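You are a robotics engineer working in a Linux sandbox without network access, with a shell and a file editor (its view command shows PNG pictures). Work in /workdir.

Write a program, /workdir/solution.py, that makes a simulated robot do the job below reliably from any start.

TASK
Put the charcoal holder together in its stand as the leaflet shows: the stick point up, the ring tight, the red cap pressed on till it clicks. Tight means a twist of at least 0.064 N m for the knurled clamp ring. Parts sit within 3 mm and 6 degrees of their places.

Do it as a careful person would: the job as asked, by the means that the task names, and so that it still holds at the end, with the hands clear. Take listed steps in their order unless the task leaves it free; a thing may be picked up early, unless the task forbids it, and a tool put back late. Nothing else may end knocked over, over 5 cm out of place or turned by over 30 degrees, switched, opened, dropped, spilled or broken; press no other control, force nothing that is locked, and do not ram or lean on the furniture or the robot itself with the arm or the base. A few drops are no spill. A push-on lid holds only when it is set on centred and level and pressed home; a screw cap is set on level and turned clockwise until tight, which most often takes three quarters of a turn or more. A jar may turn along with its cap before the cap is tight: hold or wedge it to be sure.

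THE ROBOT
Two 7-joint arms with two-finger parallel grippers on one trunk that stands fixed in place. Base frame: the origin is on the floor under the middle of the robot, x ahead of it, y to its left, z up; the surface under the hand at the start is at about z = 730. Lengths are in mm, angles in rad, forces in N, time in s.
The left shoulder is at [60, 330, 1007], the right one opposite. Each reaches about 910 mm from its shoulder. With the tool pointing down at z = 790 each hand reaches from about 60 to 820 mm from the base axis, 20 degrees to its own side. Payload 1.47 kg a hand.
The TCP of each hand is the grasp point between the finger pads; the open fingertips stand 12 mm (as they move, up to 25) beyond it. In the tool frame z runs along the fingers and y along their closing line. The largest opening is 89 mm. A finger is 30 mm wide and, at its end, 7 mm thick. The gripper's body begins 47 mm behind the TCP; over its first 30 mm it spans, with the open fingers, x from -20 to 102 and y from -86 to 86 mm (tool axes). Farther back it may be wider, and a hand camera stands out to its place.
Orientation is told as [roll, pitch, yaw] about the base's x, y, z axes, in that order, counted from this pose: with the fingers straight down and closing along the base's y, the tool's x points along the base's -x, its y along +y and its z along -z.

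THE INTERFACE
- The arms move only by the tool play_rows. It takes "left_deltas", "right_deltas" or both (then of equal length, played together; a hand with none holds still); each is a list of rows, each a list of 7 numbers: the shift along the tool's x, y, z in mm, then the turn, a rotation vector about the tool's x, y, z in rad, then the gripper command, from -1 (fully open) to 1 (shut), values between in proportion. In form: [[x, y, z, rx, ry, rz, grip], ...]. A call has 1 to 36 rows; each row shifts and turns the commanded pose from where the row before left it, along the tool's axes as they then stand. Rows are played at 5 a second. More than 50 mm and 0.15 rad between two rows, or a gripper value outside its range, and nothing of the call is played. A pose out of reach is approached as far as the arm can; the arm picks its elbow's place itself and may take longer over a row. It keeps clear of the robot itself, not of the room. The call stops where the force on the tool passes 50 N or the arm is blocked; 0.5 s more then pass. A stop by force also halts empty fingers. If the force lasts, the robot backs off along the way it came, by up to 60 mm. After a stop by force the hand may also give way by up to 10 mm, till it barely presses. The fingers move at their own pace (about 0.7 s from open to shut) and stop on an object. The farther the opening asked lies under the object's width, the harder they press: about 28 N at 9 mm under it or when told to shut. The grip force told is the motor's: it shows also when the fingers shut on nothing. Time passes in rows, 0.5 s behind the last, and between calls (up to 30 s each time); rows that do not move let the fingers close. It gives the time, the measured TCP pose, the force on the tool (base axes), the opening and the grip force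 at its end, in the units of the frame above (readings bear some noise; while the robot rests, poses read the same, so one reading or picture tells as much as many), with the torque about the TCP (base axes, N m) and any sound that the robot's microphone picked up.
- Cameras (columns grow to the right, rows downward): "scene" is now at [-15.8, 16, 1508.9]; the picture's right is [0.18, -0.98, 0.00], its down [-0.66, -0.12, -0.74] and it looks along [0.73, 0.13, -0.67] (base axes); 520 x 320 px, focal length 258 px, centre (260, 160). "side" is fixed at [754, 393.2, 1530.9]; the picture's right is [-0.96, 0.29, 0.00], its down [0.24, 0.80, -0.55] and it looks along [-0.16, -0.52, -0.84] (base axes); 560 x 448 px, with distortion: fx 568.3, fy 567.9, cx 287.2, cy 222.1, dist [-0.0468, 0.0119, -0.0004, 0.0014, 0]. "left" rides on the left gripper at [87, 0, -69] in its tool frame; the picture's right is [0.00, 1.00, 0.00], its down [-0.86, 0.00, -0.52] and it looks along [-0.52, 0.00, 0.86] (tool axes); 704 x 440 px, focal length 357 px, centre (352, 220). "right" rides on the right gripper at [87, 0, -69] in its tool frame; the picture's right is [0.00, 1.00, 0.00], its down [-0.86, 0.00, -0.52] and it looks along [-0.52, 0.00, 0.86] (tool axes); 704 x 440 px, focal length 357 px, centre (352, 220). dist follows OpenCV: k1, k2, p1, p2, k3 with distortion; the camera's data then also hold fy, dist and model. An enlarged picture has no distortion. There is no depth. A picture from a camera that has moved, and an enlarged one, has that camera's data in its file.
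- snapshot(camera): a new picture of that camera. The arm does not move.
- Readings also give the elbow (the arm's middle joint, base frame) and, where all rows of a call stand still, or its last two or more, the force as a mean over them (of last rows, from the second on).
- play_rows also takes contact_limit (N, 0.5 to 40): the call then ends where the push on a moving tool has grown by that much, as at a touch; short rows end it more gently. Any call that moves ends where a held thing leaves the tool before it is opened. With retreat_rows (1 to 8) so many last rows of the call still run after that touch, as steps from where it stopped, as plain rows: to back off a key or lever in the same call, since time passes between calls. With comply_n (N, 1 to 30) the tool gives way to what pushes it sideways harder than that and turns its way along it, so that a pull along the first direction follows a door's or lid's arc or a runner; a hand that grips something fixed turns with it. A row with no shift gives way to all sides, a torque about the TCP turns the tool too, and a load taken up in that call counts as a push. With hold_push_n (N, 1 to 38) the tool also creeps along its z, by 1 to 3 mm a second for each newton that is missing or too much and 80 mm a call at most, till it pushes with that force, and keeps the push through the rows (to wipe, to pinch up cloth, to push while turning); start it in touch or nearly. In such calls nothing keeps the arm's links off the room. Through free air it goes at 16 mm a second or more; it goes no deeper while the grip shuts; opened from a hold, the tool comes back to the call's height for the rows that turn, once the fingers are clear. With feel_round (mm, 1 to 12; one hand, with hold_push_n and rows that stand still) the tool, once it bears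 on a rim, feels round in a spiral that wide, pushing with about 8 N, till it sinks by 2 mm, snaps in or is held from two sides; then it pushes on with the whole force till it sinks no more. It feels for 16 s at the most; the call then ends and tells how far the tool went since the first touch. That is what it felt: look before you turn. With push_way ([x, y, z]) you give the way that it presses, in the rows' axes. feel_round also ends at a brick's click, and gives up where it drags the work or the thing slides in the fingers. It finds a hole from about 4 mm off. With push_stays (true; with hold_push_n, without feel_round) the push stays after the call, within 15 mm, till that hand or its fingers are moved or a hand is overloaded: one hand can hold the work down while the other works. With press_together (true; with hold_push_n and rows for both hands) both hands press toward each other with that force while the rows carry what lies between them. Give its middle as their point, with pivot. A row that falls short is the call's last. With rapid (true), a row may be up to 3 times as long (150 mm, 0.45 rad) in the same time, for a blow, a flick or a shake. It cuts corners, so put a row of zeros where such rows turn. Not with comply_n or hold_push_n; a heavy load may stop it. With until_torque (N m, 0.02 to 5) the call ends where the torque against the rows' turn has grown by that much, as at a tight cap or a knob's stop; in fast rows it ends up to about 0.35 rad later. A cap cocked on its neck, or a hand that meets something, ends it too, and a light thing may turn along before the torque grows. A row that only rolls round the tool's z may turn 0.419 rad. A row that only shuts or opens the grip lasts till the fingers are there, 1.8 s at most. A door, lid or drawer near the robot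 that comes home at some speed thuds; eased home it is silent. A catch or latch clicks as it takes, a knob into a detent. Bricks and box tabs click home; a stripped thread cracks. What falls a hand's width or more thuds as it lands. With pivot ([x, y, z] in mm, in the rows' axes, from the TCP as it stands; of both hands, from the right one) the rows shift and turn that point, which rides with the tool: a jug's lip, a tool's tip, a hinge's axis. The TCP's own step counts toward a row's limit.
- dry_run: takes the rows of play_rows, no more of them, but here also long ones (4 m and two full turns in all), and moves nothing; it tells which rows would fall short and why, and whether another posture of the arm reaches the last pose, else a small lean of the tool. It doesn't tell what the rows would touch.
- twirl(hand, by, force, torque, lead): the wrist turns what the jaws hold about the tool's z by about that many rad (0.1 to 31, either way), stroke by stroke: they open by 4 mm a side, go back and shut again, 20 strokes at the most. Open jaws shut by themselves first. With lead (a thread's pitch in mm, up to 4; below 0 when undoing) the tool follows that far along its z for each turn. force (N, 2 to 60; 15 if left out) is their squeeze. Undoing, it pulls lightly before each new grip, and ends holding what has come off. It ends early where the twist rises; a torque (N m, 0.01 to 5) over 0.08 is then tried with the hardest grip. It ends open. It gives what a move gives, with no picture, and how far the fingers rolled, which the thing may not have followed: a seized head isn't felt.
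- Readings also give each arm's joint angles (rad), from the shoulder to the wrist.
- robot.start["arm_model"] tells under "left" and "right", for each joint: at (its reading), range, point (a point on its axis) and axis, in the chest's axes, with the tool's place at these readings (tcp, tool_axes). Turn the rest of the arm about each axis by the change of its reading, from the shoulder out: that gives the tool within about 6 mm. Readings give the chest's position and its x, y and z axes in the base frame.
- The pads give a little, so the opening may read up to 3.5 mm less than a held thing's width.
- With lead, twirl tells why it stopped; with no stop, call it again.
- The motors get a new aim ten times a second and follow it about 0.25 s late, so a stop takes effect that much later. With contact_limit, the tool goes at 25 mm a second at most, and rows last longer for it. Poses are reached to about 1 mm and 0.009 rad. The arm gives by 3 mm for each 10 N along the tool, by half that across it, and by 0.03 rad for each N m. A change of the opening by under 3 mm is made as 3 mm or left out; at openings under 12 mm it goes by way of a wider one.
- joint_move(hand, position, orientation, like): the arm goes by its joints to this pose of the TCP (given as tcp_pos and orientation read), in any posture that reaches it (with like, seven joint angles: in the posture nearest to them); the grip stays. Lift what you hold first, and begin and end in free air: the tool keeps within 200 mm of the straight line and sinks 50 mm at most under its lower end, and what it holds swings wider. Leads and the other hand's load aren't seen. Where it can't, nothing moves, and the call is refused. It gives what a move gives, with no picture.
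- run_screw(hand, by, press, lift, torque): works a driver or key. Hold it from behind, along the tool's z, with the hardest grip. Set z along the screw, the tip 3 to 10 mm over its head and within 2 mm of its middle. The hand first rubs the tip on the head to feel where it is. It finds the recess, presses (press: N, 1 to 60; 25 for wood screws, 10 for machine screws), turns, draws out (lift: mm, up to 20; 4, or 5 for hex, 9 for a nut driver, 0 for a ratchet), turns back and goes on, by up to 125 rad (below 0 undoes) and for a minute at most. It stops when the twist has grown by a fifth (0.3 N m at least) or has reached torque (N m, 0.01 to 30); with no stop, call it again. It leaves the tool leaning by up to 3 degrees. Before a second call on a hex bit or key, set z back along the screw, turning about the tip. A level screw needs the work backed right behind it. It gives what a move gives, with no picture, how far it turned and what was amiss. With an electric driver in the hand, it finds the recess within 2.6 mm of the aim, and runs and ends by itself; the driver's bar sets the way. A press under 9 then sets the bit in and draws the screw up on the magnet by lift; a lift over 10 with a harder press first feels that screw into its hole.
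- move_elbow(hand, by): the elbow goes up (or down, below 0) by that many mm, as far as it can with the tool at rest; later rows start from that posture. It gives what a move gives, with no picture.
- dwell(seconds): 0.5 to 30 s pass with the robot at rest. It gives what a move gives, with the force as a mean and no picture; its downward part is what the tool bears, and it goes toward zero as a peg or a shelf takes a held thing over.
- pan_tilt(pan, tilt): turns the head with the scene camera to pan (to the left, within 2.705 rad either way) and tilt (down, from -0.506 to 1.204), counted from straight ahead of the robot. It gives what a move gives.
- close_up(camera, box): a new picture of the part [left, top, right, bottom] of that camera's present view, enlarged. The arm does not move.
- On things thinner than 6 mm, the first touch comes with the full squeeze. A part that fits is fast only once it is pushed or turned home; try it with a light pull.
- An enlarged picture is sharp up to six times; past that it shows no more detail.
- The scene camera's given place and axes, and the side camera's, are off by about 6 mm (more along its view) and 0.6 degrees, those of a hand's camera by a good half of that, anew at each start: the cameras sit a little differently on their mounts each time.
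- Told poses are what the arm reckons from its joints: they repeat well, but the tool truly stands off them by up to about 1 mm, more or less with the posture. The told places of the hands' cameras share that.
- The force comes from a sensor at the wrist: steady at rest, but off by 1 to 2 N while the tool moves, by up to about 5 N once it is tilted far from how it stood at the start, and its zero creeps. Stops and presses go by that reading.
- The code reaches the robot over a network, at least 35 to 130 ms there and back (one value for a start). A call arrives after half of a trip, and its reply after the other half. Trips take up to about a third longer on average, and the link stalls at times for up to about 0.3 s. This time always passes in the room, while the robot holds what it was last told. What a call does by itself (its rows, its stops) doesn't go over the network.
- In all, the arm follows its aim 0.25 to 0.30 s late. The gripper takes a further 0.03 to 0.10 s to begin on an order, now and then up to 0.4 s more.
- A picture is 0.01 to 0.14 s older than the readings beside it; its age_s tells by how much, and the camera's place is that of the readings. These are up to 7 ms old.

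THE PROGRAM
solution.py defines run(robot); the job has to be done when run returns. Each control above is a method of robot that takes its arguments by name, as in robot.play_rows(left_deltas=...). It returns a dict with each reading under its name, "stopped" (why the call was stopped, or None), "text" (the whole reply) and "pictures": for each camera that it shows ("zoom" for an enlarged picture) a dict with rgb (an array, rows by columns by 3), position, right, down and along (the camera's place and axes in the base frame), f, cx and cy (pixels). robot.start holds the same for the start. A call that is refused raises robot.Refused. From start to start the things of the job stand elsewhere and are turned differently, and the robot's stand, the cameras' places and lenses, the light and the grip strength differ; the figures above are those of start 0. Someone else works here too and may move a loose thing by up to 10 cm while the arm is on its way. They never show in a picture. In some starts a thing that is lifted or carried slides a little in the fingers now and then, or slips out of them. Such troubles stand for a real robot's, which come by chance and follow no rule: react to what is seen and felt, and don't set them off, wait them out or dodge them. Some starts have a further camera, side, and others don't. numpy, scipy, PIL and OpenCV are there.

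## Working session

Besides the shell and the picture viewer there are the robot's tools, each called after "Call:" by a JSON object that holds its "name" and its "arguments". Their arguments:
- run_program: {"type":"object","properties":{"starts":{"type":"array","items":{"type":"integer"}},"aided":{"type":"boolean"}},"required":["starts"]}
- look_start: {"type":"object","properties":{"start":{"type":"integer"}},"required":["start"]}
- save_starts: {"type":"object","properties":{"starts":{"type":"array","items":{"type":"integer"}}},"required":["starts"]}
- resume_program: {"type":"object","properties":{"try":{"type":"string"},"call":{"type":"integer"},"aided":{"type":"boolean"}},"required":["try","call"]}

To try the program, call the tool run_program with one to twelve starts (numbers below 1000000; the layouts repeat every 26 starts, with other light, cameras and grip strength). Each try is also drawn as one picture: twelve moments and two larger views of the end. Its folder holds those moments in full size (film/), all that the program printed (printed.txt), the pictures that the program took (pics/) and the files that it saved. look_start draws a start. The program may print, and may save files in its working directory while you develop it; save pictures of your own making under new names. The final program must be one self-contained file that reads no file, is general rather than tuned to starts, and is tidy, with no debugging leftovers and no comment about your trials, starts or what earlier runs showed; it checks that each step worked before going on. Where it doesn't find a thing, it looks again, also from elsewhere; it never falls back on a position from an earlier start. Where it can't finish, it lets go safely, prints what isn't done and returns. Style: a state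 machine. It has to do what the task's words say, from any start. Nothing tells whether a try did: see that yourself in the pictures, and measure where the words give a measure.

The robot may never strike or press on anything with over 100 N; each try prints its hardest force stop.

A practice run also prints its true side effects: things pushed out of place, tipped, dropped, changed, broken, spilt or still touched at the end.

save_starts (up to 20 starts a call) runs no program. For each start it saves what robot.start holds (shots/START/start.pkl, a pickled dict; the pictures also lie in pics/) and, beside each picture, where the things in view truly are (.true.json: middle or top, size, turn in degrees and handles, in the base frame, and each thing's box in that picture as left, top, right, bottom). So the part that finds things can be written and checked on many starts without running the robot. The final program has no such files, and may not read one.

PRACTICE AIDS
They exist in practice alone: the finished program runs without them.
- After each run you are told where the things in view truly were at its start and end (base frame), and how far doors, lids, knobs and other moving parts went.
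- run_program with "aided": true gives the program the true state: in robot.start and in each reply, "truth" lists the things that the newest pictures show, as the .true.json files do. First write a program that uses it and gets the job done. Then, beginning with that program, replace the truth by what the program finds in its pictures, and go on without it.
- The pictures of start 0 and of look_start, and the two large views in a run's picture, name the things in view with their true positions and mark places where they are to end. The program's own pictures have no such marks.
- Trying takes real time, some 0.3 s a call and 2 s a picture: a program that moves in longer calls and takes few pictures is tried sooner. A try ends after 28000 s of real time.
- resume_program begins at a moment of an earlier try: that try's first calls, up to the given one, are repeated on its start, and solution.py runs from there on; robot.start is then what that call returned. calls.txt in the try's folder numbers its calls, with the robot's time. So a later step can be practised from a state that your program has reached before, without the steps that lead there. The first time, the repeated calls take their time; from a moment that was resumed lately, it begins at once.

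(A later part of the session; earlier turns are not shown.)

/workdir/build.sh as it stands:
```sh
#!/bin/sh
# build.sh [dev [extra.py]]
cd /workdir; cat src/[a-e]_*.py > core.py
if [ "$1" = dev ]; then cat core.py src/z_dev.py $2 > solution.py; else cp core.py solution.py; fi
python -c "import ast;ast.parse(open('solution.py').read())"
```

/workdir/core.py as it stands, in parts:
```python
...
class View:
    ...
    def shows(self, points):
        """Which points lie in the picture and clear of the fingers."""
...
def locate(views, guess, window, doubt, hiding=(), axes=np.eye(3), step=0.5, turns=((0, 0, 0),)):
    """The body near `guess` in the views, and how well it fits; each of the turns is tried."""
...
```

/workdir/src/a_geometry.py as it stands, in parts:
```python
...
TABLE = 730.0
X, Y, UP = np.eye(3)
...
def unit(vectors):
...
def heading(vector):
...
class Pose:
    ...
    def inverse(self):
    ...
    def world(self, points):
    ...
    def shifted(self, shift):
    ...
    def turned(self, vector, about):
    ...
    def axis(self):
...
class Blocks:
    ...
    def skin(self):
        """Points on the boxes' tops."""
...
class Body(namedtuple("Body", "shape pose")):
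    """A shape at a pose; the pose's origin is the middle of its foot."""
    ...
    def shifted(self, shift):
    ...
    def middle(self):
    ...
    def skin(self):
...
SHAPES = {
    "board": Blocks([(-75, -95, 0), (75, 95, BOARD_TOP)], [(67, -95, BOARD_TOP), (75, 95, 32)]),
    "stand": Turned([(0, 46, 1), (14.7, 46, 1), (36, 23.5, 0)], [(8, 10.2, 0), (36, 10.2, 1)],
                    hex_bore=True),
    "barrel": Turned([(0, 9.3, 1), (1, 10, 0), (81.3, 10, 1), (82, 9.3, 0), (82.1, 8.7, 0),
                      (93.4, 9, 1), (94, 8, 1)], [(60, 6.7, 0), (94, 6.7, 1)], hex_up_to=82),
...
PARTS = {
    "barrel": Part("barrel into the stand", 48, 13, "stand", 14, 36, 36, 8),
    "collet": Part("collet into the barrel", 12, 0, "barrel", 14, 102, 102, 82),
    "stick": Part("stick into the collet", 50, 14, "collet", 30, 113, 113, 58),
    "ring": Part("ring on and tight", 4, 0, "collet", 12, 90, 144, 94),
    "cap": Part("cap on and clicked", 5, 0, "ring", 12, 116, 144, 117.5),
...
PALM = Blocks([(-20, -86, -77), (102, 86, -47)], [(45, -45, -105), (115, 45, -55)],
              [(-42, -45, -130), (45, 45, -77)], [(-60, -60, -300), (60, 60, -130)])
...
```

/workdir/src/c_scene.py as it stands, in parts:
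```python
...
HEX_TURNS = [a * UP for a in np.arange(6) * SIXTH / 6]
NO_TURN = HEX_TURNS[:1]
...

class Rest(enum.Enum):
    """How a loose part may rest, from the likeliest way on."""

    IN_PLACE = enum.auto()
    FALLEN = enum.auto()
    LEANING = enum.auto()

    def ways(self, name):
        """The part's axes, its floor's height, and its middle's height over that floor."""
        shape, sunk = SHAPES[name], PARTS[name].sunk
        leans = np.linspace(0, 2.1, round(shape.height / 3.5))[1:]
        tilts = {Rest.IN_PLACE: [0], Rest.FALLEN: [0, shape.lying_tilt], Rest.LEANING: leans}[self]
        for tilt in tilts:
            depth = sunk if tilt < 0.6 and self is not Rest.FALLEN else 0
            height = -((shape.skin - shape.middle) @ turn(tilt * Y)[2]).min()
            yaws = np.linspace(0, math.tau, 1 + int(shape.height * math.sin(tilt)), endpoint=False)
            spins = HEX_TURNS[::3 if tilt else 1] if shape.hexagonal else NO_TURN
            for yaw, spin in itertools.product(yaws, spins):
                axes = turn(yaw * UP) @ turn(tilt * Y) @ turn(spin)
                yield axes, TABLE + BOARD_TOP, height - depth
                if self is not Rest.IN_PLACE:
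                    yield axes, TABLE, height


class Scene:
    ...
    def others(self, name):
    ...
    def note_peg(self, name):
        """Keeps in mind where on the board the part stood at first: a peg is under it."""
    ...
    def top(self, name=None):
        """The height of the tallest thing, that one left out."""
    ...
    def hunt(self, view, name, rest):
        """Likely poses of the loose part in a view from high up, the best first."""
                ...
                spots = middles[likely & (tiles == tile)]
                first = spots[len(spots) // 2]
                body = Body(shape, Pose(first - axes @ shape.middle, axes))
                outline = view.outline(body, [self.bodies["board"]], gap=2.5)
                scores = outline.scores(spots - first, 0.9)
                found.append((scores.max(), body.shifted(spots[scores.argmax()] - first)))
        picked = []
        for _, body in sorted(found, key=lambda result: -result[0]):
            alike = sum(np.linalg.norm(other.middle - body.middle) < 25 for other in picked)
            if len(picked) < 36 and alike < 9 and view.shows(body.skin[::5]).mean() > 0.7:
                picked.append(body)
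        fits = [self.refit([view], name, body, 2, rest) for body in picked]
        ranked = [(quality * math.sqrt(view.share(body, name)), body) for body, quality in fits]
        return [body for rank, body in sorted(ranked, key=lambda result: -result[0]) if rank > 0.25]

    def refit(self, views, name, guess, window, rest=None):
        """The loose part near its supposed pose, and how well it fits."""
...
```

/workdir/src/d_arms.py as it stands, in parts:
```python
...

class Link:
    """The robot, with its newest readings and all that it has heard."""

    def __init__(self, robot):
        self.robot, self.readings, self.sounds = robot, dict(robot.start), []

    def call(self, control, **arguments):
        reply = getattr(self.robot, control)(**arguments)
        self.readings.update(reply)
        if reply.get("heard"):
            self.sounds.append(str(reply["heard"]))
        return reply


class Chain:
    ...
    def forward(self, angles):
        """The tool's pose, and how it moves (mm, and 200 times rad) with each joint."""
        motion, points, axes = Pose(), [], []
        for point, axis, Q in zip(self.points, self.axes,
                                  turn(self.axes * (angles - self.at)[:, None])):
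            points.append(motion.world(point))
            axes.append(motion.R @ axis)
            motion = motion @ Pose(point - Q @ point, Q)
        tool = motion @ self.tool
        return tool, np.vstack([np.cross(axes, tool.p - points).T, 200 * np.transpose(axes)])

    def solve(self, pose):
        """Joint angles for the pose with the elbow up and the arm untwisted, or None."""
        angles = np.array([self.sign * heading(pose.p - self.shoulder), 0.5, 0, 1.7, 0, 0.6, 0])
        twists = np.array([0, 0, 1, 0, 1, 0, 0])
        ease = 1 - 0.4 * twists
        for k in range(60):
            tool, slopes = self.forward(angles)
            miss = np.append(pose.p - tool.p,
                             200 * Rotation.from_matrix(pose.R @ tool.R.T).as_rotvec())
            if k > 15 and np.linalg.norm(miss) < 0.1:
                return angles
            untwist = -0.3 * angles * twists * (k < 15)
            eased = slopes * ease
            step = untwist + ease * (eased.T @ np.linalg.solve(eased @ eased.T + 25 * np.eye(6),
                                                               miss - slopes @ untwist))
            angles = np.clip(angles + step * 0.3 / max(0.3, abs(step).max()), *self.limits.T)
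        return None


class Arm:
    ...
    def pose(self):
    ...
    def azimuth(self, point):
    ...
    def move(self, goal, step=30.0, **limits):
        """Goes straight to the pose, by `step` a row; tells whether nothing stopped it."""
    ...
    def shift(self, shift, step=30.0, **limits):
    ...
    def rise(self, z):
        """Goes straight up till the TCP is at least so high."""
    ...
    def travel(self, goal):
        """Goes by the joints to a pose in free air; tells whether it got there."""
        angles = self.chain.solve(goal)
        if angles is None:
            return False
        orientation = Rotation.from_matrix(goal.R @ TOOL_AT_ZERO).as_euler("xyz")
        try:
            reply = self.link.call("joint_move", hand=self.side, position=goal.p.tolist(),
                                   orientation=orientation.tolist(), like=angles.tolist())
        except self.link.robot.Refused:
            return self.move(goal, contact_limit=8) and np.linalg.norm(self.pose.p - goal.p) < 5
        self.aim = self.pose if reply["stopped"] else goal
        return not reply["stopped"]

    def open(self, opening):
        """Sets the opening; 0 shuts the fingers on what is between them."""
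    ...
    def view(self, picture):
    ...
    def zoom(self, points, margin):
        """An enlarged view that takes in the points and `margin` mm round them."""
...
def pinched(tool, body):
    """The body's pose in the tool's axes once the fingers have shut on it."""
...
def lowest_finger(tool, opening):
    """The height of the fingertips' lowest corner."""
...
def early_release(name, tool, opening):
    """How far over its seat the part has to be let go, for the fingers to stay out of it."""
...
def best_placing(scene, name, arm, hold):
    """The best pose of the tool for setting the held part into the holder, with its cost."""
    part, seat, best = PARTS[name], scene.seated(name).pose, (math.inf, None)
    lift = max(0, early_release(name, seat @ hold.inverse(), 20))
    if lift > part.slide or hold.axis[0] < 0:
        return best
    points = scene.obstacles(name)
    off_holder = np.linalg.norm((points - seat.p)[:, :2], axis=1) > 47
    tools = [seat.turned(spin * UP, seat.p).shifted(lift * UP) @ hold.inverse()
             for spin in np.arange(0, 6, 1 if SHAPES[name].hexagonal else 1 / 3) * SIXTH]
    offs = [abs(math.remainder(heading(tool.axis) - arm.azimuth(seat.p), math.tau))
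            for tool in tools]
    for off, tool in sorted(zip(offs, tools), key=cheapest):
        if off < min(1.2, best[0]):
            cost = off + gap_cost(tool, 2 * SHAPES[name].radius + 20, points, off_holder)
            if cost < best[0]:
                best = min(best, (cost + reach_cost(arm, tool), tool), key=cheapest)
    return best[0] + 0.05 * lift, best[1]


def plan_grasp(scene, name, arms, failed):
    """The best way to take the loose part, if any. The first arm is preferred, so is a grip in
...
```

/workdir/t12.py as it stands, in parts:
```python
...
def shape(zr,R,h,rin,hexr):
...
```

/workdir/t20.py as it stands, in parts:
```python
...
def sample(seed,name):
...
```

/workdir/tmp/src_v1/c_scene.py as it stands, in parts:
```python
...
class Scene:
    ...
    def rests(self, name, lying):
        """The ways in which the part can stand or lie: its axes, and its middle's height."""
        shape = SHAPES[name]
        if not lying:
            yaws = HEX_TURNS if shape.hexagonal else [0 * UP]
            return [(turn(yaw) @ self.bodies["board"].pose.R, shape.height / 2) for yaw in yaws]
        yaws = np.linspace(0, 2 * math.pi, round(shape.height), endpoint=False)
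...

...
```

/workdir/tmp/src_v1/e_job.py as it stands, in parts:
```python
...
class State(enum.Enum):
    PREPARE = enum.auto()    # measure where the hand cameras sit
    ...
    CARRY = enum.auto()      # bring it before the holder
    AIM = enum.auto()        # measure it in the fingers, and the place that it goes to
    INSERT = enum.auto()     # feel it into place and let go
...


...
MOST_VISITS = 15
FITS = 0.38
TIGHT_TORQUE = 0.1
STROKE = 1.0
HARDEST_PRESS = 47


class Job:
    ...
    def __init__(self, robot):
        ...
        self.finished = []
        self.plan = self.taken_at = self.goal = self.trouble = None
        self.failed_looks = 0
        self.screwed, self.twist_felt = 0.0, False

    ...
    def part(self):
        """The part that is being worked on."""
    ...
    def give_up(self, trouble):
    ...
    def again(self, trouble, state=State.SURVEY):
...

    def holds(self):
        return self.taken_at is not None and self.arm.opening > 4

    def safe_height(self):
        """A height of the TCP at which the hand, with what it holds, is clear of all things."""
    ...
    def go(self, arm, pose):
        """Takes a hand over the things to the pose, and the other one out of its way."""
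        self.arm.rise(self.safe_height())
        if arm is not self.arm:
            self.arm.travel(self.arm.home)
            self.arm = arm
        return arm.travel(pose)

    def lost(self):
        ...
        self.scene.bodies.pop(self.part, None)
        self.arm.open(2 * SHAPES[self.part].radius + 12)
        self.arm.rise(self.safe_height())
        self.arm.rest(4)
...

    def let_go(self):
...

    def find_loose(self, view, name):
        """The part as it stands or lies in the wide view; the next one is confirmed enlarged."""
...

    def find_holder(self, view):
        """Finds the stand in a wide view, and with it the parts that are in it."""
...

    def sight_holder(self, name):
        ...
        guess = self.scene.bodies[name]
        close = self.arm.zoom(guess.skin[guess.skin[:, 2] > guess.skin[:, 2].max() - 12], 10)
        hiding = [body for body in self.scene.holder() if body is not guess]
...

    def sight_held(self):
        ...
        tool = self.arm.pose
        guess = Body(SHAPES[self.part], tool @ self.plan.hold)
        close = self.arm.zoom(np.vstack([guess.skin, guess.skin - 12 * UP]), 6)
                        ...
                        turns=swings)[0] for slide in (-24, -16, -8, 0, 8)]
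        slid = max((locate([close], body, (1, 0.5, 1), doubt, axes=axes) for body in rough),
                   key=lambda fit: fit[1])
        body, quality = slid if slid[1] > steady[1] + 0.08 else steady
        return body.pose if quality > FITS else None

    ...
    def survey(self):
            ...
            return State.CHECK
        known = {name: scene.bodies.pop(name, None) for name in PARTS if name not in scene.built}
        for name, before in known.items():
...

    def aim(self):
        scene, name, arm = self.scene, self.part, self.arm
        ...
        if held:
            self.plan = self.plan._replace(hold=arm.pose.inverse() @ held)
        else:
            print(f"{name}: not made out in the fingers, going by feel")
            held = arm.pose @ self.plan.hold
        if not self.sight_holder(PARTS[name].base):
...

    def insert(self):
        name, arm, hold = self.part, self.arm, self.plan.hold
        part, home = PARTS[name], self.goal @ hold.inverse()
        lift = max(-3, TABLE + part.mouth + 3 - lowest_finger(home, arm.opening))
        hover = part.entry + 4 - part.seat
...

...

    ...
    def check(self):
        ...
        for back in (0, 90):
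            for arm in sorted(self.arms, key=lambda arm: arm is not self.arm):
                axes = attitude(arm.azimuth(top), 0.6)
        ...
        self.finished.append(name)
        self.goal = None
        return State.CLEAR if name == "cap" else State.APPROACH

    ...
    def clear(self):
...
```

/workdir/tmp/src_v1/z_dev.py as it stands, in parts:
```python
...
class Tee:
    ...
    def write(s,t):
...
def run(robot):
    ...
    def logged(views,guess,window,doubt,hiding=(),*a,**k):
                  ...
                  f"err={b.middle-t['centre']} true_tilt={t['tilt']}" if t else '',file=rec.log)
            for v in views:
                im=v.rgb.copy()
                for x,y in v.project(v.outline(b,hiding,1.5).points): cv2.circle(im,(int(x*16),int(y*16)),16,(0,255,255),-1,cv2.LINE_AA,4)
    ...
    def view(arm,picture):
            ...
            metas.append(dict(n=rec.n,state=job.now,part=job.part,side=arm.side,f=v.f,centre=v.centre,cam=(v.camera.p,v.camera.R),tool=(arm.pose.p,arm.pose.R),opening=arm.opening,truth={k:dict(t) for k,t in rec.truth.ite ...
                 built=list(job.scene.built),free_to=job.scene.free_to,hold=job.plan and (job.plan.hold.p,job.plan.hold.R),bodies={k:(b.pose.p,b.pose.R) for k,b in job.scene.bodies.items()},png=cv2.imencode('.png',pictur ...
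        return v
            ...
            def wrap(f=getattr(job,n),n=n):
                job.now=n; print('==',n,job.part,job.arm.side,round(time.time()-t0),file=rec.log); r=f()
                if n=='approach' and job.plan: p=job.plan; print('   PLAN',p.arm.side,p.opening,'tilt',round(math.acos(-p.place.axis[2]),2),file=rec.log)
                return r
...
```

```bash
cd /workdir && cat tmp/t20.txt; pkill -f t20.py; python - <<'E'
s=open('src/d_arms.py').read()
s=s.replace('''class Link:''','''def is_level(tool):
    """Whether the tool is so flat that the forearm has to come at it from the side."""
    return tool.axis[2] > -0.55


class Link:''')
s=s.replace('''        """The tool's pose, and how it moves (mm, and 200 times rad) with each joint."""''','''        """The tool's pose, how it moves (mm, 200 times rad) with each joint, and the wrist."""''')
s=s.replace('''        return tool, np.vstack([np.cross(axes, tool.p - points).T, 200 * np.transpose(axes)])
''','''        slopes = np.vstack([np.cross(axes, tool.p - points).T, 200 * np.transpose(axes)])
        return tool, slopes, points[5]

    def aside(self, tool):
        """How far the tool points to the left of the line from the shoulder."""
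        return math.remainder(heading(tool.axis) - heading(tool.p - self.shoulder), math.tau)
''')
i=s.index('        """Joint angles for the pose'); j=s.index('            eased = slopes * ease')
s=s[:i]+'''        """Joint angles for the pose with elbow and wrist up and the arm untwisted, or None."""
        twist = math.copysign(1.9, self.sign * self.aside(pose)) if is_level(pose) else 0
        angles = easy = np.array([self.sign * heading(pose.p - self.shoulder), 0.5, 0, 1.7,
                                  twist, 0.6, -twist])
        twists = np.array([0, 0, 1, 0, 1, 0, 0])
        ease = 1 - 0.4 * twists
        for k in range(60):
            tool, slopes, wrist = self.forward(angles)
            miss = np.append(pose.p - tool.p,
                             200 * Rotation.from_matrix(pose.R @ tool.R.T).as_rotvec())
            if k > 15 and np.linalg.norm(miss) < 0.1:
                return angles if wrist[2] > tool.p[2] + 30 else None
            untwist = 0.3 * (easy - angles) * twists * (k < 15)
'''+s[j:]
s=s.replace('''        except self.link.robot.Refused:
            return self.move(goal, contact_limit=8) and np.linalg.norm(self.pose.p - goal.p) < 5
''','''        except self.link.robot.Refused:
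            return (not is_level(goal) and self.move(goal, contact_limit=8)
                    and np.linalg.norm(self.pose.p - goal.p) < 5)
''')
s=s.replace('''    offs = [abs(math.remainder(heading(tool.axis) - arm.azimuth(seat.p), math.tau))
            for tool in tools]
''','''    offs = [abs(abs(arm.chain.aside(tool)) - (1.2 if is_level(tool) else 0)) for tool in tools]
''')
open('src/d_arms.py','w').write(s)

s=open('src/e_job.py').read()
s=s.replace('''    AIM = enum.auto() ''','''    SET_DOWN = enum.auto()   # lay it on the free table, if it cannot go in as it is held
    AIM = enum.auto() ''')
s=s.replace("FITS = 0.38\n","FITS, FITS_SURELY = 0.38, 0.55\n")
s=s.replace('''        self.plan = self.taken_at = self.goal = self.trouble = None
        self.failed_looks = 0
''','''        self.plan = self.hold = self.taken_at = self.goal = self.trouble = None
        self.failed_looks, self.failed_grips = 0, []
''')
s=s.replace('''    def holds(self):''','''    def hands(self):
        """Both arms, the one at work first."""
        return sorted(self.arms, key=lambda arm: arm is not self.arm)

    def holds(self):''')
s=s.replace("self.arm.open(2 * SHAPES[self.part].radius + 12)\n","self.arm.open(min(self.plan.opening, 2 * SHAPES[self.part].radius + 12))\n")
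i=s.index('    def find_loose('); j=s.index('    def find_holder(')
s=s[:i]+'''    def find_other(self, view, name):
        """A later part as it stands or lies in the wide view, or None."""
        hunts = (self.scene.hunt(view, name, rest) for rest in (Rest.IN_PLACE, Rest.FALLEN))
        return next(itertools.chain.from_iterable(hunts), None)

    def find_next(self, view):
        """The next part, or None. Its likely poses in the wide view are tried in enlarged ones,
        and from a second point of view if it is not plainly in its place."""
        scene, name, arm, sightings = self.scene, self.part, self.arm, []

        def sight(views, guess, rest):
            body, quality = scene.refit(views, name, guess, 4, rest)
            plain = all(close.shows(body.skin).mean() > 0.7 for close in views)
            return Sighting(plain * quality - 0.08 * (rest is Rest.LEANING), body, rest, views[0])

        for rest in Rest:
            for guesses in by_place(scene.hunt(view, name, rest))[:3]:
                close = arm.zoom(np.vstack([guess.skin for guess in guesses]), 10)
                sightings += [sight([close], guess, rest) for guess in guesses]
            sightings.sort(key=lambda sighting: -sighting.quality)
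            if sightings and sightings[0].quality > FITS_SURELY + 0.1 * (rest is Rest.FALLEN):
                break
        if not sightings or sightings[0].quality < FITS - 0.08:
            return None
        best = sightings[0]
        if best.rest is not Rest.IN_PLACE or best.quality < FITS_SURELY:
            arm.shift(math.copysign(90, best.body.middle[1] - arm.aim.p[1]) * Y)
            arm.rest()
            second = arm.zoom(best.body.skin, 20)
            best = max((sight([other.view, second], other.body, other.rest)
                        for other in sightings[:10] if near(other.body, best.body)),
                       key=lambda sighting: sighting.quality)
        return best.body if best.quality > FITS else None

'''+s[j:]
s=s.replace('''HARDEST_PRESS = 47
''','''HARDEST_PRESS = 47
Sighting = namedtuple("Sighting", "quality body rest view")
''')
s=s.replace("guess.skin[:, 2] > guess.skin[:, 2].max() - 12","guess.skin[:, 2] > guess.top - 12")
s=s.replace("else [0 * UP]","else NO_TURN")
s=s.replace("tool @ self.plan.hold)","tool @ self.hold)")
s=s.replace('''        slid = max((locate([close], body, (1, 0.5, 1), doubt, axes=axes) for body in rough),
                   key=lambda fit: fit[1])
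''','''        spins = [axes @ vector for vector in (HEX_TURNS if spin else NO_TURN)]
        slid = max((locate([close], body, (1, 0.5, 1), doubt, axes=axes, turns=spins)
                    for body in rough), key=lambda fit: fit[1])
''')
i=s.index('        known = {name: scene.bodies.pop'); j=s.index('    def aim(self):')
s=s[:i]+'''        for name in sorted(PARTS, key=lambda name: name == self.part and self.plan is not None):
            if name not in scene.built:
                before = scene.bodies.pop(name, None)
                body = self.find_other(view, name)
                if not body and before and not view.shows(before.skin).all():
                    body = before
                if body:
                    scene.bodies[name] = body
        scene.bodies.pop(self.part, None)
        body = self.find_next(view)
        if body:
            scene.bodies[self.part] = body
            return State.APPROACH
        may_be_in = self.hold is not None and self.failed_looks == 1
        return self.again("not in sight", State.CHECK if may_be_in else State.SURVEY)

    def approach(self):
        scene, name = self.scene, self.part
        if name not in scene.bodies:
            return State.SURVEY
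        plan = plan_grasp(scene, name, self.hands(), self.failed_grips)
        if plan is None:
            return self.again("no hand can get at it as it seems to lie")
        self.plan, body = plan, scene.bodies[name]
        tool = body.pose @ plan.on_part
        self.failed_grips.append(tool)
        if not self.go(plan.arm, tool.shifted((self.safe_height() - tool.p[2]) * UP)):
            return self.again("the way to it is barred")
        self.arm.open(plan.opening)
        for window in (7, 3):
            self.arm.rest()
            body, quality = scene.refit([self.arm.zoom(body.skin, window + 4)], name, body, window)
            if quality < FITS:
                return self.again("it is not where it was")
            scene.bodies[name] = body
            tool = body.pose @ plan.on_part
            above = (body.top + 10 - lowest_finger(tool, plan.opening)) * UP
            if not self.arm.move(tool.shifted(above), 10, contact_limit=6):
                return self.again("the hand met something")
        self.failed_looks = 0
        return State.GRASP

    def grasp(self):
        scene, name, arm = self.scene, self.part, self.arm
        body = scene.bodies[name]
        tool = body.pose @ self.plan.on_part
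        if body.upright:
            arm.move(tool, 5, contact_limit=5)
        elif arm.move(tool.shifted(4 * UP), 4, contact_limit=4):
            if not arm.shift(-6 * UP, 0.7, contact_limit=2):
                arm.shift(1.2 * UP)
        if arm.pose.p[2] > tool.p[2] + 4:
            return self.again("the fingers met something")
        arm.open(0)
        if abs(arm.opening - 2 * body.shape.radius) > 4.5:
            return self.lost()
        self.taken_at, self.hold, self.failed_grips = arm.pose, pinched(arm.pose, body), []
        self.link.sounds.clear()
        scene.note_peg(name)
        if name in scene.built:
            scene.built.remove(name)
        arm.shift(20 * (body.pose.axis if body.upright else UP), 5)
        return State.CARRY

    def carry(self):
        scene, name, arm, hold = self.scene, self.part, self.arm, self.hold
        if not self.holds():
            return self.lost()
        _, place = best_placing(scene, name, arm, hold)
        if place is None:
            return State.SET_DOWN
        ahead = unit(place.axis * (1, 1, 0))
        before, height = place.shifted(-50 * ahead), scene.top(name) + 20
        if is_level(place):
            left = np.cross(UP, ahead)
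            away = (scene.bodies["stand"].middle - scene.bodies["board"].middle) @ left
            before, height = before.shifted(math.copysign(65, away) * left), height + 60
        foot = (before @ hold).p[2]
        free = arm.rise(arm.pose.p[2] + height - Body(SHAPES[name], arm.pose @ hold).bottom)
        if free and self.holds():
            if not arm.travel(before.shifted((height - foot) * UP)) and self.holds():
                return self.again("it cannot be brought to the holder so", State.SET_DOWN)
        if free and self.holds():
            free = arm.move(before.shifted((TABLE + PARTS[name].entry + 20 - foot) * UP), 10,
                            contact_limit=5)
        arm.rest()
        if not self.holds():
            return self.lost()
        return State.AIM if free else self.again("stopped on the way", State.CARRY)

    def set_down(self):
        scene, name, arm = self.scene, self.part, self.arm
        held = Body(SHAPES[name], self.taken_at @ self.hold)
        tilt = 0 if held.upright else held.shape.lying_tilt
        level = self.taken_at.turned((tilt - held.tilt) * unit(np.cross(UP, held.pose.axis)), UP)
        spot = (min(body.skin[:, 0].min() for body in scene.others(name)) - 120, 0, 0)
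        for way in (-arm.chain.sign * math.pi / 2, 0, arm.chain.sign * math.pi / 2):
            tool = level.turned((way - heading(level.R @ X)) * UP, UP)
            held = Body(held.shape, tool @ self.hold)
            tool = tool.shifted((spot - held.middle) * (1, 1, 0) + (TABLE - held.bottom) * UP)
            if self.go(arm, tool.shifted((self.safe_height() - tool.p[2]) * UP)):
                break
        else:
            return self.give_up(f"the {name} cannot be brought to the holder")
        if arm.move(tool.shifted(30 * UP), 20):
            arm.shift(-34 * UP, 1.5, contact_limit=2)
        if not self.holds():
            return self.lost()
        scene.bodies[name] = Body(held.shape, arm.pose @ self.hold)
        self.let_go()
        return State.APPROACH

'''+s[j:]
s=s.replace('''            self.plan = self.plan._replace(hold=arm.pose.inverse() @ held)
''','''            self.hold = arm.pose.inverse() @ held
''').replace("held = arm.pose @ self.plan.hold","held = arm.pose @ self.hold").replace("name, arm, hold = self.part, self.arm, self.plan.hold","name, arm, hold = self.part, self.arm, self.hold")
s=s.replace("lift = max(-3, TABLE + part.mouth + 3 - lowest_finger(home, arm.opening))","lift = max(-3, early_release(name, home, arm.opening))")
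s=s.replace("for arm in sorted(self.arms, key=lambda arm: arm is not self.arm):","for arm in self.hands():")
s=s.replace("        self.goal = None\n","        self.hold = None\n")
open('src/e_job.py','w').write(s)

s=open('src/c_scene.py').read()
s=s.replace('''class Rest(enum.Enum):''','''def near(body, other):
    return np.linalg.norm(body.middle - other.middle) < 25


def by_place(bodies):
    """The bodies in groups, each of those that are near its first."""
    if not bodies:
        return []
    return [[body for body in bodies if near(body, bodies[0])],
            *by_place([body for body in bodies if not near(body, bodies[0])])]


class Rest(enum.Enum):''')
s=s.replace("alike = sum(np.linalg.norm(other.middle - body.middle) < 25 for other in picked)","alike = sum(near(other, body) for other in picked)")
open('src/c_scene.py','w').write(s)
s=open('src/z_dev.py').read()
s=s.replace("hold=job.plan and (job.plan.hold.p,job.plan.hold.R)","hold=job.hold and (job.hold.p,job.hold.R)")
s=s.replace("print('   PLAN',p.arm.side,p.opening,'tilt',round(math.acos(-p.place.axis[2]),2),file=rec.log)","print('   PLAN',p.arm.side,p.opening,'tilt',round(math.acos(-p.on_part.axis[2]),2),'along',round(p.on_part.world(22*UP)[2]),file=rec.log)")
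s=s.replace("            for v in views:\n","            for v in (views if job.now!='survey' or q>0.5 else []):\n")
open('src/z_dev.py','w').write(s)
E
grep -n "plan.hold\|plan.place" src/*; ./build.sh;  export OMP_NUM_THREADS=1 OPENBLAS_NUM_THREADS=1; cat > t22.py <<'E'
from t20 import *
import itertools
def one(a):
    seed,name=a; S,arms=sample(seed,name); g=C.plan_grasp(S,name,arms,[]); b=S.bodies[name]
    if g is None: return name,seed,'NONE'
    tool=b.pose@g.on_part; hold=C.pinched(tool,b); c,pl=C.best_placing(S,name,g.arm,hold)
    if pl is None: return name,seed,'relay'
    ch=g.arm.chain; H=S.top(name)+80; a=tool.shifted((H-b.bottom)*C.UP); e=pl.shifted((H-(pl@hold).p[2])*C.UP)
    qa,qe=ch.solve(a),ch.solve(e)
    if qa is None or qe is None: return name,seed,'noik',qa,qe
    cor=np.array([c for box in C.PALM.boxes for c in itertools.product(*box.T)]); lows=[]
    for t in np.linspace(0,1,21):
        T=ch.forward(qa+(qe-qa)*t)[0]; d=T.p-a.p; u=C.unit(e.p-a.p); off=np.linalg.norm(d-np.clip(d@u,0,np.linalg.norm(e.p-a.p))*u)
        lows.append((T.world(cor)[:,2].min()-S.top(name),C.Body(b.shape,T@hold).bottom-S.top(name),T.p[2]-min(a.p[2],e.p[2]),-off,-T.p[0]))
    return name,seed,g.arm.side[0],round(c,1),round(ch.aside(pl),1),qa.round(1),qe.round(1),np.min(lows,0).round()
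if __name__=='__main__':
    A=[(s,n) for n in sys.argv[3:] for s in range(int(sys.argv[1]),int(sys.argv[2]))]
    with Pool(2) as p:
        for r in p.imap(one,A): print(*r,flush=True)
E
timeout 500 python t22.py 0 8 barrel stick cap
```

```text
barrel 9 [  -6. -106.   10.] 2 NONE 6
barrel 0 l 1.3 0.5 [0.4 0.8 0.1 1.  0.2 1.4 0.5] [ 0.6  0.5 -0.   1.9 -2.1  0.9  2.5] [  84.   43.  -27.  -83. -708.]
barrel 1 r 1.0 -0.8 [0.2 0.5 0.1 1.6 0.1 0.8 1. ] [ 0.9  0.7  0.   1.6 -1.9  1.2  2.4] [  63.   -4.  -58.  -70. -687.]
barrel 2 r 0.1 -1.2 [0.2 0.4 0.1 1.7 0.2 0.9 2.2] [ 0.9  0.9  0.2  1.2 -1.6  1.5  2. ] [  97.    2.  -34.  -49. -649.]
barrel 3 r 0.7 -0.5 [0.1 0.7 0.1 1.2 0.2 1.2 1.2] [ 0.8  0.6 -0.   1.6 -2.1  0.7  2.4] [  99.   35.  -23.  -43. -742.]
barrel 4 l 0.0 -1.2 [ 0.6  0.7 -0.1  1.1 -0.1  1.2  2.2] [-0.1  0.6 -0.1  1.7  1.6  1.7 -2.4] [   5.   18.  -56.  -86. -646.]
barrel 5 l 0.1 -1.3 [ 0.6  0.7 -0.   1.2  0.   1.   2.5] [-0.   0.6 -0.2  1.7  1.4  1.6 -2.3] [  26.   29.  -48.  -72. -646.]
barrel 6 relay
barrel 7 r 0.6 -1.3 [0.1 0.6 0.1 1.4 0.2 1.  2.9] [ 0.8  1.   0.2  1.1 -1.6  1.6  2.1] [  62.   -0.  -56.  -67. -708.]
stick 0 relay
stick 1 relay
stick 2 r 1.1 -1.2 [ 0.4  0.6 -0.   1.3  0.   1.3  2.5] [ 0.9  1.   0.1  1.2 -1.7  1.6  2.1] [  72.   16.  -39.  -42. -654.]
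stick 3 r 1.3 -1.0 [ 0.4  0.7  0.   1.1 -0.   1.3 -0.4] [ 0.9  1.   0.1  1.1 -1.8  1.4  2.1] [  46.   40.  -34.  -37. -693.]
stick 4 l 0.2 1.1 [ 0.5  0.7 -0.   1.1  0.   1.4  2. ] [ 0.6  0.5  0.1  1.9 -1.6  1.6  2.4] [  92.   10.  -33.  -67. -642.]
stick 5 r 0.2 1.0 [ 0.5  0.7  0.   1.  -0.   1.4 -1.4] [ 0.4  0.9 -0.1  1.2  1.7  1.4 -2.1] [  92.   15.  -29.  -80. -646.]
stick 6 relay
stick 7 relay
cap 0 relay
cap 1 r 0.1 -1.1 [0.4 0.7 0.  1.1 0.1 1.2 2.8] [ 0.8  0.9  0.2  1.2 -1.6  1.5  2. ] [  53.   17.  -51.  -56. -689.]
cap 2 relay
cap 3 r 1.0 0.7 [ 0.4  0.8  0.1  0.9  0.2  1.6 -0.2] [ 0.3  0.8  0.   1.5  2.   1.1 -2.4] [  27.   72.    0.  -90. -690.]
cap 4 l 0.5 1.1 [0.3 0.6 0.1 1.2 0.1 1.1 0.9] [ 0.6  0.6  0.1  1.8 -1.6  1.6  2.4] [   9.  -15.  -72.  -80. -689.]
cap 5 relay
cap 6 r 0.2 -1.2 [ 0.3  0.7  0.1  1.   0.1  1.3 -2.3] [ 1.   0.7  0.1  1.6 -1.6  1.6  2.3] [ -19.    2.  -58.  -86. -703.]
cap 7 r 0.0 1.2 [0.4 0.8 0.  0.9 0.  1.3 1.1] [ 0.3  1.  -0.1  1.2  1.7  1.6 -2.1] [  10.   27.  -45.  -63. -704.]
```

```bash
cd /workdir && python - <<'E'
s=open('src/e_job.py').read()
s=s.replace('''        self.arm.rise(self.safe_height())
        if arm is not self.arm:
''','''        self.arm.rise(self.safe_height())
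        if is_level(self.arm.pose):
            self.arm.shift(SWING_ROOM * UP)
        if is_level(self.arm.pose) or arm is not self.arm:
''')
i=s.index("        ahead = unit(place.axis * (1, 1, 0))\n        before, height"); j=s.index('    def set_down(self):')
s=s[:i]+'''        ahead = unit(place.axis * (1, 1, 0))
        before = place.shifted(-50 * ahead - (place @ hold).p[2] * UP)
        height = scene.top(name) + 20
        arm.rise(arm.pose.p[2] + height - Body(SHAPES[name], arm.pose @ hold).bottom)
        if is_level(place):
            left = np.cross(UP, ahead)
            away = (scene.bodies["stand"].middle - scene.bodies["board"].middle) @ left
            before, height = before.shifted(math.copysign(65, away) * left), height + SWING_ROOM
            if self.holds() and not is_level(arm.pose):
                arm.shift(SWING_ROOM * (UP - 0.7 * X))
        there = self.holds() and arm.travel(before.shifted(height * UP))
        down = there and arm.move(before.shifted((TABLE + PARTS[name].entry + 20) * UP), 10,
                                  contact_limit=5)
        arm.rest()
        if not self.holds():
            return self.lost()
        if not there:
            return self.again("it cannot be brought to the holder so", State.SET_DOWN)
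        return State.AIM if down else self.again("it met something on the way")

'''+s[j:]
s=s.replace("STROKE = 1.0\n","SWING_ROOM = 140\nSTROKE = 1.0\n")
open('src/e_job.py','w').write(s)
E
cat > x_drop.py <<'E'

def setup(job,rec):
    import random
    rnd=random.Random(int(abs(rec.start['right_tcp_pos'][1]*1000+rec.start['left_tcp_pos'][0]*10))+SEED)
    dropped=set(); carry=job.carry
    def dropping():
        name,arm=job.part,job.arm
        if name not in dropped and name in DROPS and job.holds():
            dropped.add(name)
            arm.rise(arm.pose.p[2]+job.scene.top(name)+20-Body(SHAPES[name],arm.pose@job.hold).bottom)
            if rnd.random()<0.5: d=np.array([rnd.gauss(-8,22),rnd.gauss(0,22),0])
            else:
                d=((job.scene.bodies['stand'].middle-arm.pose.p)*(1,1,0)-50*X)*rnd.uniform(0.3,0.7)
            arm.shift(d); g=arm.grip; arm.open(arm.opening+10); arm.open(0)
            print('INJECTED drop',name,d,file=rec.log)
        return carry()
    job.carry=dropping
SEED=0; DROPS=('barrel','collet','stick','ring','cap')
E
./build.sh dev x_drop.py; cat last.sh; cat all.sh
```

```text
d=$(ls -d runs/*|tail -1); echo $d; cut -c1-${1:-330} $d/printed.txt; ls $d/pics | grep png | tr '\n' ' '
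for d in $(ls -d runs/* | tail -$1); do echo "== $d"; cut -c1-${2:-200} $d/printed.txt; done
```

Call:
{"name": "run_program", "arguments": {"starts": [27,30], "aided": true}}

```text
start 27: the program ran to its end; ended at 577 s after 361 calls; force stops 0; side effects: none; picture: runs/025_start27/film.png
truly, at the start (base frame, mm): iron holder stand middle [657.0, 104.0, 748.0], turned -88.0 degrees; walnut holder barrel middle [683.0, -132.0, 782.0], turned -88.0 degrees; brass collet middle [614.0, -40.0, 763.0], turned -88.0 degrees; thick charcoal stick middle [680.0, -67.0, 777.0], turned -88.0 degrees; knurled clamp ring middle [617.0, -110.0, 764.0], turned -88.0 degrees; red point cap middle [678.0, -7.0, 767.0], turned -88.0 degrees; holder parts board middle [655.0, -73.0, 746.0], turned -88.0 degrees; leaflet middle [914.0, 34.0, 863.0], turned -91.0 degrees
truly, at the end (base frame, mm): iron holder stand middle [657.0, 104.0, 748.0], turned -88.0 degrees; walnut holder barrel middle [456.0, -1.0, 740.0], turned 180.0 degrees; brass collet middle [614.0, -40.0, 763.0], turned -88.0 degrees; thick charcoal stick middle [680.0, -67.0, 777.0], turned -88.0 degrees; knurled clamp ring middle [617.0, -110.0, 764.0], turned -88.0 degrees; red point cap middle [678.0, -7.0, 767.0], turned -88.0 degrees
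barrel: it has left the fingers
barrel: it cannot be brought to the holder so
barrel: it cannot be brought to the holder so
barrel: it cannot be brought to the holder so
barrel: it cannot be brought to the holder so
barrel: it cannot be brought to the holder so
barrel: it cannot be brought to the holder so
barrel: it cannot be brought to the holder so
barrel: it cannot be brought to the holder so
barrel: it cannot be brought to the holder so
barrel: it cannot be brought to the holder so
barrel: it cannot be brought to the holder so
barrel: it cannot be brought to the holder so
barrel: it cannot be brought to the holder so
barrel: it cannot be brought to the holder so
Not done: barrel into the stand; collet into the barrel; stick into the collet; ring on and tight; cap on and clicked ('approach' keeps failing for the barrel).
real 494 calls 347 sim 577.0

start 30: the program ran to its end; ended at 1443 s after 914 calls; force stops 0; side effects: none; picture: runs/025_start30/film.png
truly, at the start (base frame, mm): iron holder stand middle [649.0, 202.0, 748.0], turned -72.0 degrees; walnut holder barrel middle [680.0, -40.0, 782.0], turned -90.0 degrees; brass collet middle [615.0, 55.0, 763.0], turned -90.0 degrees; thick charcoal stick middle [680.0, 25.0, 777.0], turned -90.0 degrees; knurled clamp ring middle [615.0, -15.0, 764.0], turned -90.0 degrees; red point cap middle [680.0, 85.0, 767.0], turned -90.0 degrees
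truly, at the end (base frame, mm): iron holder stand middle [649.0, 202.0, 748.0], turned -72.0 degrees; walnut holder barrel middle [650.0, 202.0, 785.0], turned 168.0 degrees; brass collet middle [650.0, 202.0, 827.0], turned -94.0 degrees; thick charcoal stick middle [650.0, 202.0, 831.0], turned -138.0 degrees; knurled clamp ring middle [650.0, 202.0, 838.0], turned -65.0 degrees; red point cap middle [650.0, 202.0, 866.0], turned 61.0 degrees
0) 3 1.1
  blocked barrel (-2.6, 0) 3 0.3
barrel: it does not go in
  blocked barrel (0, 0) 3 11.4
  blocked barrel (1.3, 0) 3 11.2
  blocked barrel (-1.3, 0) 3 11.2
  blocked barrel (0, 1.3) 3 11.2
  blocked barrel (0, -1.3) 3 11.2
  blocked barrel (2.6, 0) 3 11.3
  blocked barrel (-2.6, 0) 3 11.3
barrel: it does not go in
  blocked barrel (0, 0) 3 11.7
  blocked barrel (1.3, 0) 3 11.7
  blocked barrel (-1.3, 0) 3 11.6
  blocked barrel (0, 1.3) 3 11.6
  blocked barrel (0, -1.3) 3 11.3
  blocked barrel (2.6, 0) 3 11.4
  blocked barrel (-2.6, 0) 3 11.3
barrel: it does not go in
  blocked barrel (0, 0) 3 0.2
  blocked barrel (1.3, 0) 3 0.4
  blocked barrel (-1.3, 0) 3 0.2
  blocked barrel (0, 1.3) 3 0.4
  blocked barrel (0, -1.3) 3 0.2
  blocked barrel (2.6, 0) 3 0.4
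  blocked barrel (-2.6, 0) 3 0.4
barrel: it does not go in
  blocked barrel (0, 0) 3 0.2
  blocked barrel (1.3, 0) 3 0.1
  blocked barrel (-1.3, 0) 3 0.4
  blocked barrel (0, 1.3) 3 3.5
  blocked barrel (0, -1.3) 3 0.3
  blocked barrel (2.6, 0) 3 0.1
  blocked barrel (-2.6, 0) 3 2.9
barrel: it does not go in
  blocked barrel (0, 0) 3 -2.1
  blocked barrel (0, 0) 5 -2.1
  blocked barrel (0, 0) 8 -2.1
  blocked barrel (1.3, 0) 3 -2.3
  blocked barrel (1.3, 0) 5 -2.3
  blocked barrel (1.3, 0) 8 -2.3
  blocked barrel (-1.3, 0) 3 -2.0
  blocked barrel (-1.3, 0) 5 -1.9
  blocked barrel (-1.3, 0) 8 -2.0
  blocked barrel (0, 1.3) 3 1.7
  blocked barrel (0, -1.3) 3 -2.1
  blocked barrel (0, -1.3) 5 -2.0
  blocked barrel (0, -1.3) 8 -2.1
  blocked barrel (2.6, 0) 3 1.2
  blocked barrel (-2.6, 0) 3 -2.4
  blocked barrel (-2.6, 0) 5 -2.4
  blocked barrel (-2.6, 0) 8 -2.4
barrel: it does not go in
barrel: it cannot be brought to the holder so
barrel: it is not where it was
  blocked barrel (0, 0) 3 -0.1
  blocked barrel (1.3, 0) 3 -0.9
  blocked barrel (-1.3, 0) 3 -0.3
  blocked barrel (0, 1.3) 3 -0.1
  blocked barrel (0, -1.3) 3 -0.2
  blocked barrel (2.6, 0) 3 -0.9
  blocked barrel (-2.6, 0) 3 -0.4
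barrel: it does not go in
  blocked barrel (0, 0) 3 -1.2
collet: it has left the fingers
stick: it is not where it was
stick: it has left the fingers
stick: it has left the fingers
stick: the holder is not where it was
stick: not in sight
stick: not seen in the holder
ring: it is not where it was
ring: it has left the fingers
  screwed 17.977 True
cap: it has left the fingers
  press 11 ['snap'] [-0.3  0.  17.7]
Done: the holder is put together, the ring tight, the cap clicked on.
real 1487 calls 912 sim 1443.2
```

```bash
cd /workdir && grep -v "FIT" runs/025_start27/log.txt | sed -n 30,90p | cut -c1-260; grep -c . runs/025_start27/calls.txt; grep -i refus runs/025_start27/* | head -5 | cut -c1-400
```

```text
25 play_rows left_deltas=3 -> [682.8, -131.9, 915.7] F[0.3, 0.1, -0.4] T[-0.03, 0.0, -0.02] w20.1/27.9 q[ 0.5  0.8  0.2  1.2  0.1  0.6 -0.5] t35.2
26 play_rows left_deltas=1 -> [685.8, -135.0, 916.5] F[0.1, 0.1, -0.4] T[-0.03, -0.02, -0.01] w20.1/27.6 q[ 0.5  0.8  0.2  1.2  0.1  0.6 -0.5] t36.9
27 play_rows left_deltas=1 -> [685.8, -135.0, 916.9] F[0.2, 0.1, -0.2] T[-0.04, 0.0, -0.03] w30.3/0.0 q[ 0.5  0.8  0.2  1.2  0.1  0.6 -0.5] t37.9 STOP None HEARD thud
28 play_rows left_deltas=1 -> [685.8, -135.0, 916.9] F[0.2, 0.2, -0.1] T[-0.04, 0.0, -0.02] w0.0/20.7 q[ 0.5  0.8  0.2  1.2  0.1  0.6 -0.5] t38.9
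INJECTED drop barrel [ 2.9 -4.1  0. ]
== carry barrel left 36
29 play_rows left_deltas=1 -> [685.8, -135.0, 916.8] F[0.3, 0.1, -0.2] T[-0.04, 0.0, -0.02] w32.1/0.1 q[ 0.5  0.8  0.2  1.2  0.1  0.6 -0.5] t40.1
30 dwell seconds=4
barrel: it has left the fingers
== survey barrel left 39
31 joint_move hand=left -> [579.6, 0.5, 1010.2] F[0.5, -0.3, -0.1] T[0.05, 0.06, 0.02] w32.1/0.0 q[ 0.8  0.2 -0.1  1.9 -0.5  0.7  0.9] t47.4
32 play_rows left_deltas=1 -> [579.9, 0.1, 1010.2] F[0.4, -0.5, -0.2] T[0.06, 0.04, 0.04] w88.5/0.1 q[ 0.8  0.2 -0.1  1.9 -0.5  0.7  0.9] t48.6
33 dwell seconds=0.5
34 snapshot camera=left
35 close_up camera=left box=[412, 131, 529, 205]
36 close_up camera=left box=[379, 135, 520, 223]
37 close_up camera=left box=[393, 73, 526, 156]
38 close_up camera=left box=[313, 81, 430, 155]
39 play_rows left_deltas=3 -> [580.3, -89.2, 1010.4] F[0.5, 0.2, 0.1] T[-0.03, 0.06, -0.02] w88.5/0.1 q[ 0.9  0.4 -0.1  1.6 -0.5  0.8  1. ] t58.4
40 dwell seconds=0.5
41 close_up camera=left box=[280, 130, 444, 232]
== approach barrel left 60
42 joint_move hand=left -> [633.7, -60.9, 899.8] F[0.0, 0.4, -0.1] T[-0.07, -0.01, 0.01] w88.5/0.0 q[ 0.6  0.7 -0.   1.3  0.1  1.   2.6] t70.2
43 play_rows left_deltas=1 -> [633.7, -61.0, 900.1] F[0.1, 0.4, -0.1] T[-0.07, 0.0, 0.0] w32.4/0.1 q[ 0.6  0.7 -0.   1.3  0.1  1.   2.6] t71.4
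44 dwell seconds=0.5
45 close_up camera=left box=[223, 96, 479, 256]
46 play_rows left_deltas=10 contact_limit=6 -> [634.0, -62.1, 804.7] F[0.0, -0.1, 0.2] T[0.01, -0.01, 0.01] w32.4/0.0 q[ 0.6  0.8 -0.   1.3  0.1  0.8  2.6] t77.1
47 dwell seconds=0.5
48 close_up camera=left box=[212, 202, 493, 378]
49 play_rows left_deltas=1 contact_limit=6 -> [633.9, -62.1, 804.9] F[-0.1, -0.1, 0.2] T[0.02, -0.02, 0.02] w32.4/0.1 q[ 0.6  0.8 -0.   1.3  0.1  0.8  2.6] t79.2
   PLAN left 32.0 tilt 1.37 along 88
== grasp barrel left 82
50 play_rows left_deltas=7 contact_limit=4 -> [634.2, -61.6, 781.1] F[-0.2, 0.1, 0.1] T[-0.02, -0.03, 0.02] w32.4/0.1 q[ 0.6  0.9 -0.   1.4  0.1  0.7  2.6] t81.3
51 play_rows left_deltas=9 contact_limit=2 -> [634.0, -61.5, 775.4] F[-0.1, 0.2, 1.1] T[0.01, 0.02, 0.0] w32.4/0.0 q[ 0.6  0.9 -0.   1.4  0.1  0.7  2.6] t83.7
52 play_rows left_deltas=1 -> [634.3, -61.8, 775.8] F[0.4, -0.2, 2.6] T[0.02, 0.04, -0.01] w23.1/28.2 q[ 0.6  0.9 -0.   1.4  0.1  0.7  2.6] t84.7
53 play_rows left_deltas=5 -> [633.7, -61.3, 794.1] F[0.5, 0.0, -0.4] T[0.01, 0.07, -0.01] w23.1/27.5 q[ 0.6  0.8 -0.   1.4  0.1  0.8  2.6] t86.4
== carry barrel left 92
54 play_rows left_deltas=3 -> [633.8, -61.7, 867.3] F[0.1, 0.0, -0.3] T[0.0, 0.0, 0.0] w23.1/28.1 q[0.6 0.7 0.  1.3 0.1 0.9 2.6] t87.6
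55 play_rows left_deltas=6 -> [536.0, -61.7, 1006.4] F[0.2, 0.0, -0.5] T[0.0, 0.01, 0.02] w23.1/27.7 q[0.7 0.3 0.  1.5 0.1 1.1 2.7] t89.6
56 dwell seconds=0.5
barrel: it cannot be brought to the holder so
== set_down barrel left 96
57 joint_move hand=left -> [456.4, 44.5, 939.8] F[0.5, 0.0, -0.6] T[-0.02, 0.06, -0.01] w23.1/27.9 q[0.5 0.  0.  2.1 0.2 0.9 2. ] t92.5
58 play_rows left_deltas=8 -> [456.9, 44.7, 787.3] F[0.6, 0.3, 0.0] T[-0.04, 0.06, -0.01] w23.1/27.8 q[0.5 0.3 0.1 2.3 0.3 0.5 1.9] t94.8
59 play_rows left_deltas=23 contact_limit=2 -> [456.5, 45.1, 757.7] F[0.0, 0.1, 0.5] T[-0.01, -0.03, 0.02] w23.1/28.1 q[0.5 0.4 0.1 2.3 0.3 0.4 1.9] t99.8 STOP stopped in row 23 (left hand): the force on the tool changed by as much as was asked; the commanded 
60 play_rows left_deltas=1 -> [456.4, 45.1, 757.6] F[-0.1, 0.1, 0.4] T[-0.02, -0.02, 0.02] w41.7/0.1 q[0.5 0.4 0.1 2.3 0.3 0.4 1.9] t101.1
61 play_rows left_deltas=3 -> [456.7, 45.1, 772.5] F[0.0, 0.2, -0.1] T[-0.03, -0.01, 0.01] w41.7/0.0 q[0.5 0.3 0.1 2.3 0.3 0.4 1.9] t102.3
== approach barrel left 107
62 play_rows left_deltas=5 -> [456.7, 45.0, 899.3] F[0.1, -0.4, -0.4] T[0.05, 0.0, 0.02] w41.7/0.1 q[0.5 0.1 0.  2.2 0.2 0.8 2. ] t104.6
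63 joint_move hand=left -> [456.3, 5.4, 899.6] F[0.2, -0.2, -0.1] T[0.0, 0.04, 0.0] w41.7/0.1 q[0.6 0.1 0.1 2.1 0.2 0.8 2.1] t105.5
64 play_rows left_deltas=1 -> [456.3, 5.9, 899.5] F[0.3, 0.0, -0.1] T[-0.02, 0.04, 0.01] w41.7/0.1 q[0.6 0.1 0.1 2.1 0.2 0.8 2.1] t106.3
65 dwell seconds=0.5
66 close_up camera=left box=[203, 17, 499, 202]
67 play_rows left_deltas=12 contact_limit=6 -> [456.9, 4.9, 786.8] F[0.3, 0.2, 0.0] T[-0.03, 0.04, 0.01] w41.7/0.0 q[0.6 0.4 0.1 2.2 0.3 0.5 2. ] t112.9
68 dwell seconds=0.5
69 close_up camera=left box=[167, 113, 535, 343]
70 play_rows left_deltas=1 contact_limit=6 -> [456.8, 5.1, 786.6] F[0.4, 0.2, -0.1] T[-0.03, 0.05, 0.01] w41.7/0.0 q[0.6 0.4 0.1 2.2 0.3 0.5 2. ] t115.1
   PLAN left 40.0 tilt 1.37 along 48
== grasp barrel left 116
71 play_rows left_deltas=7 contact_limit=4 -> [456.5, 5.0, 762.2] F[0.1, 0.2, -0.3] T[-0.04, 0.0, 0.01] w41.7/0.1 q[0.6 0.4 0.1 2.2 0.3 0.4 2. ] t117.1
72 play_rows left_deltas=9 contact_limit=2 -> [456.2, 4.5, 756.4] F[0.3, 0.0, 0.6] T[-0.01, 0.02, 0.01] w41.7/0.1 q[0.6 0.4 0.1 2.2 0.3 0.4 2. ] t119.8 STOP stopped in row 9 (left hand): the force on the tool changed by as much as was asked; the commanded pose
347
runs/025_start27/solution.py:        except self.link.robot.Refused:
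runs/025_start27/solution.py:            except self.link.robot.Refused as refusal:
runs/025_start27/solution.py:                state = State.END if state is State.CLEAR else self.give_up(f"refused: {refusal}")
runs/025_start27/solution.py:        s._r=robot; s.start=robot.start; s.Refused=robot.Refused; s.truth={}; s.log=open('log.txt','w'); s.n=0; s.last=dict(robot.start); s.note(robot.start); s.hook=Nonegrep: runs/025_start27/film: Is a directory
grep: runs/025_start27/pics: Is a directory
```

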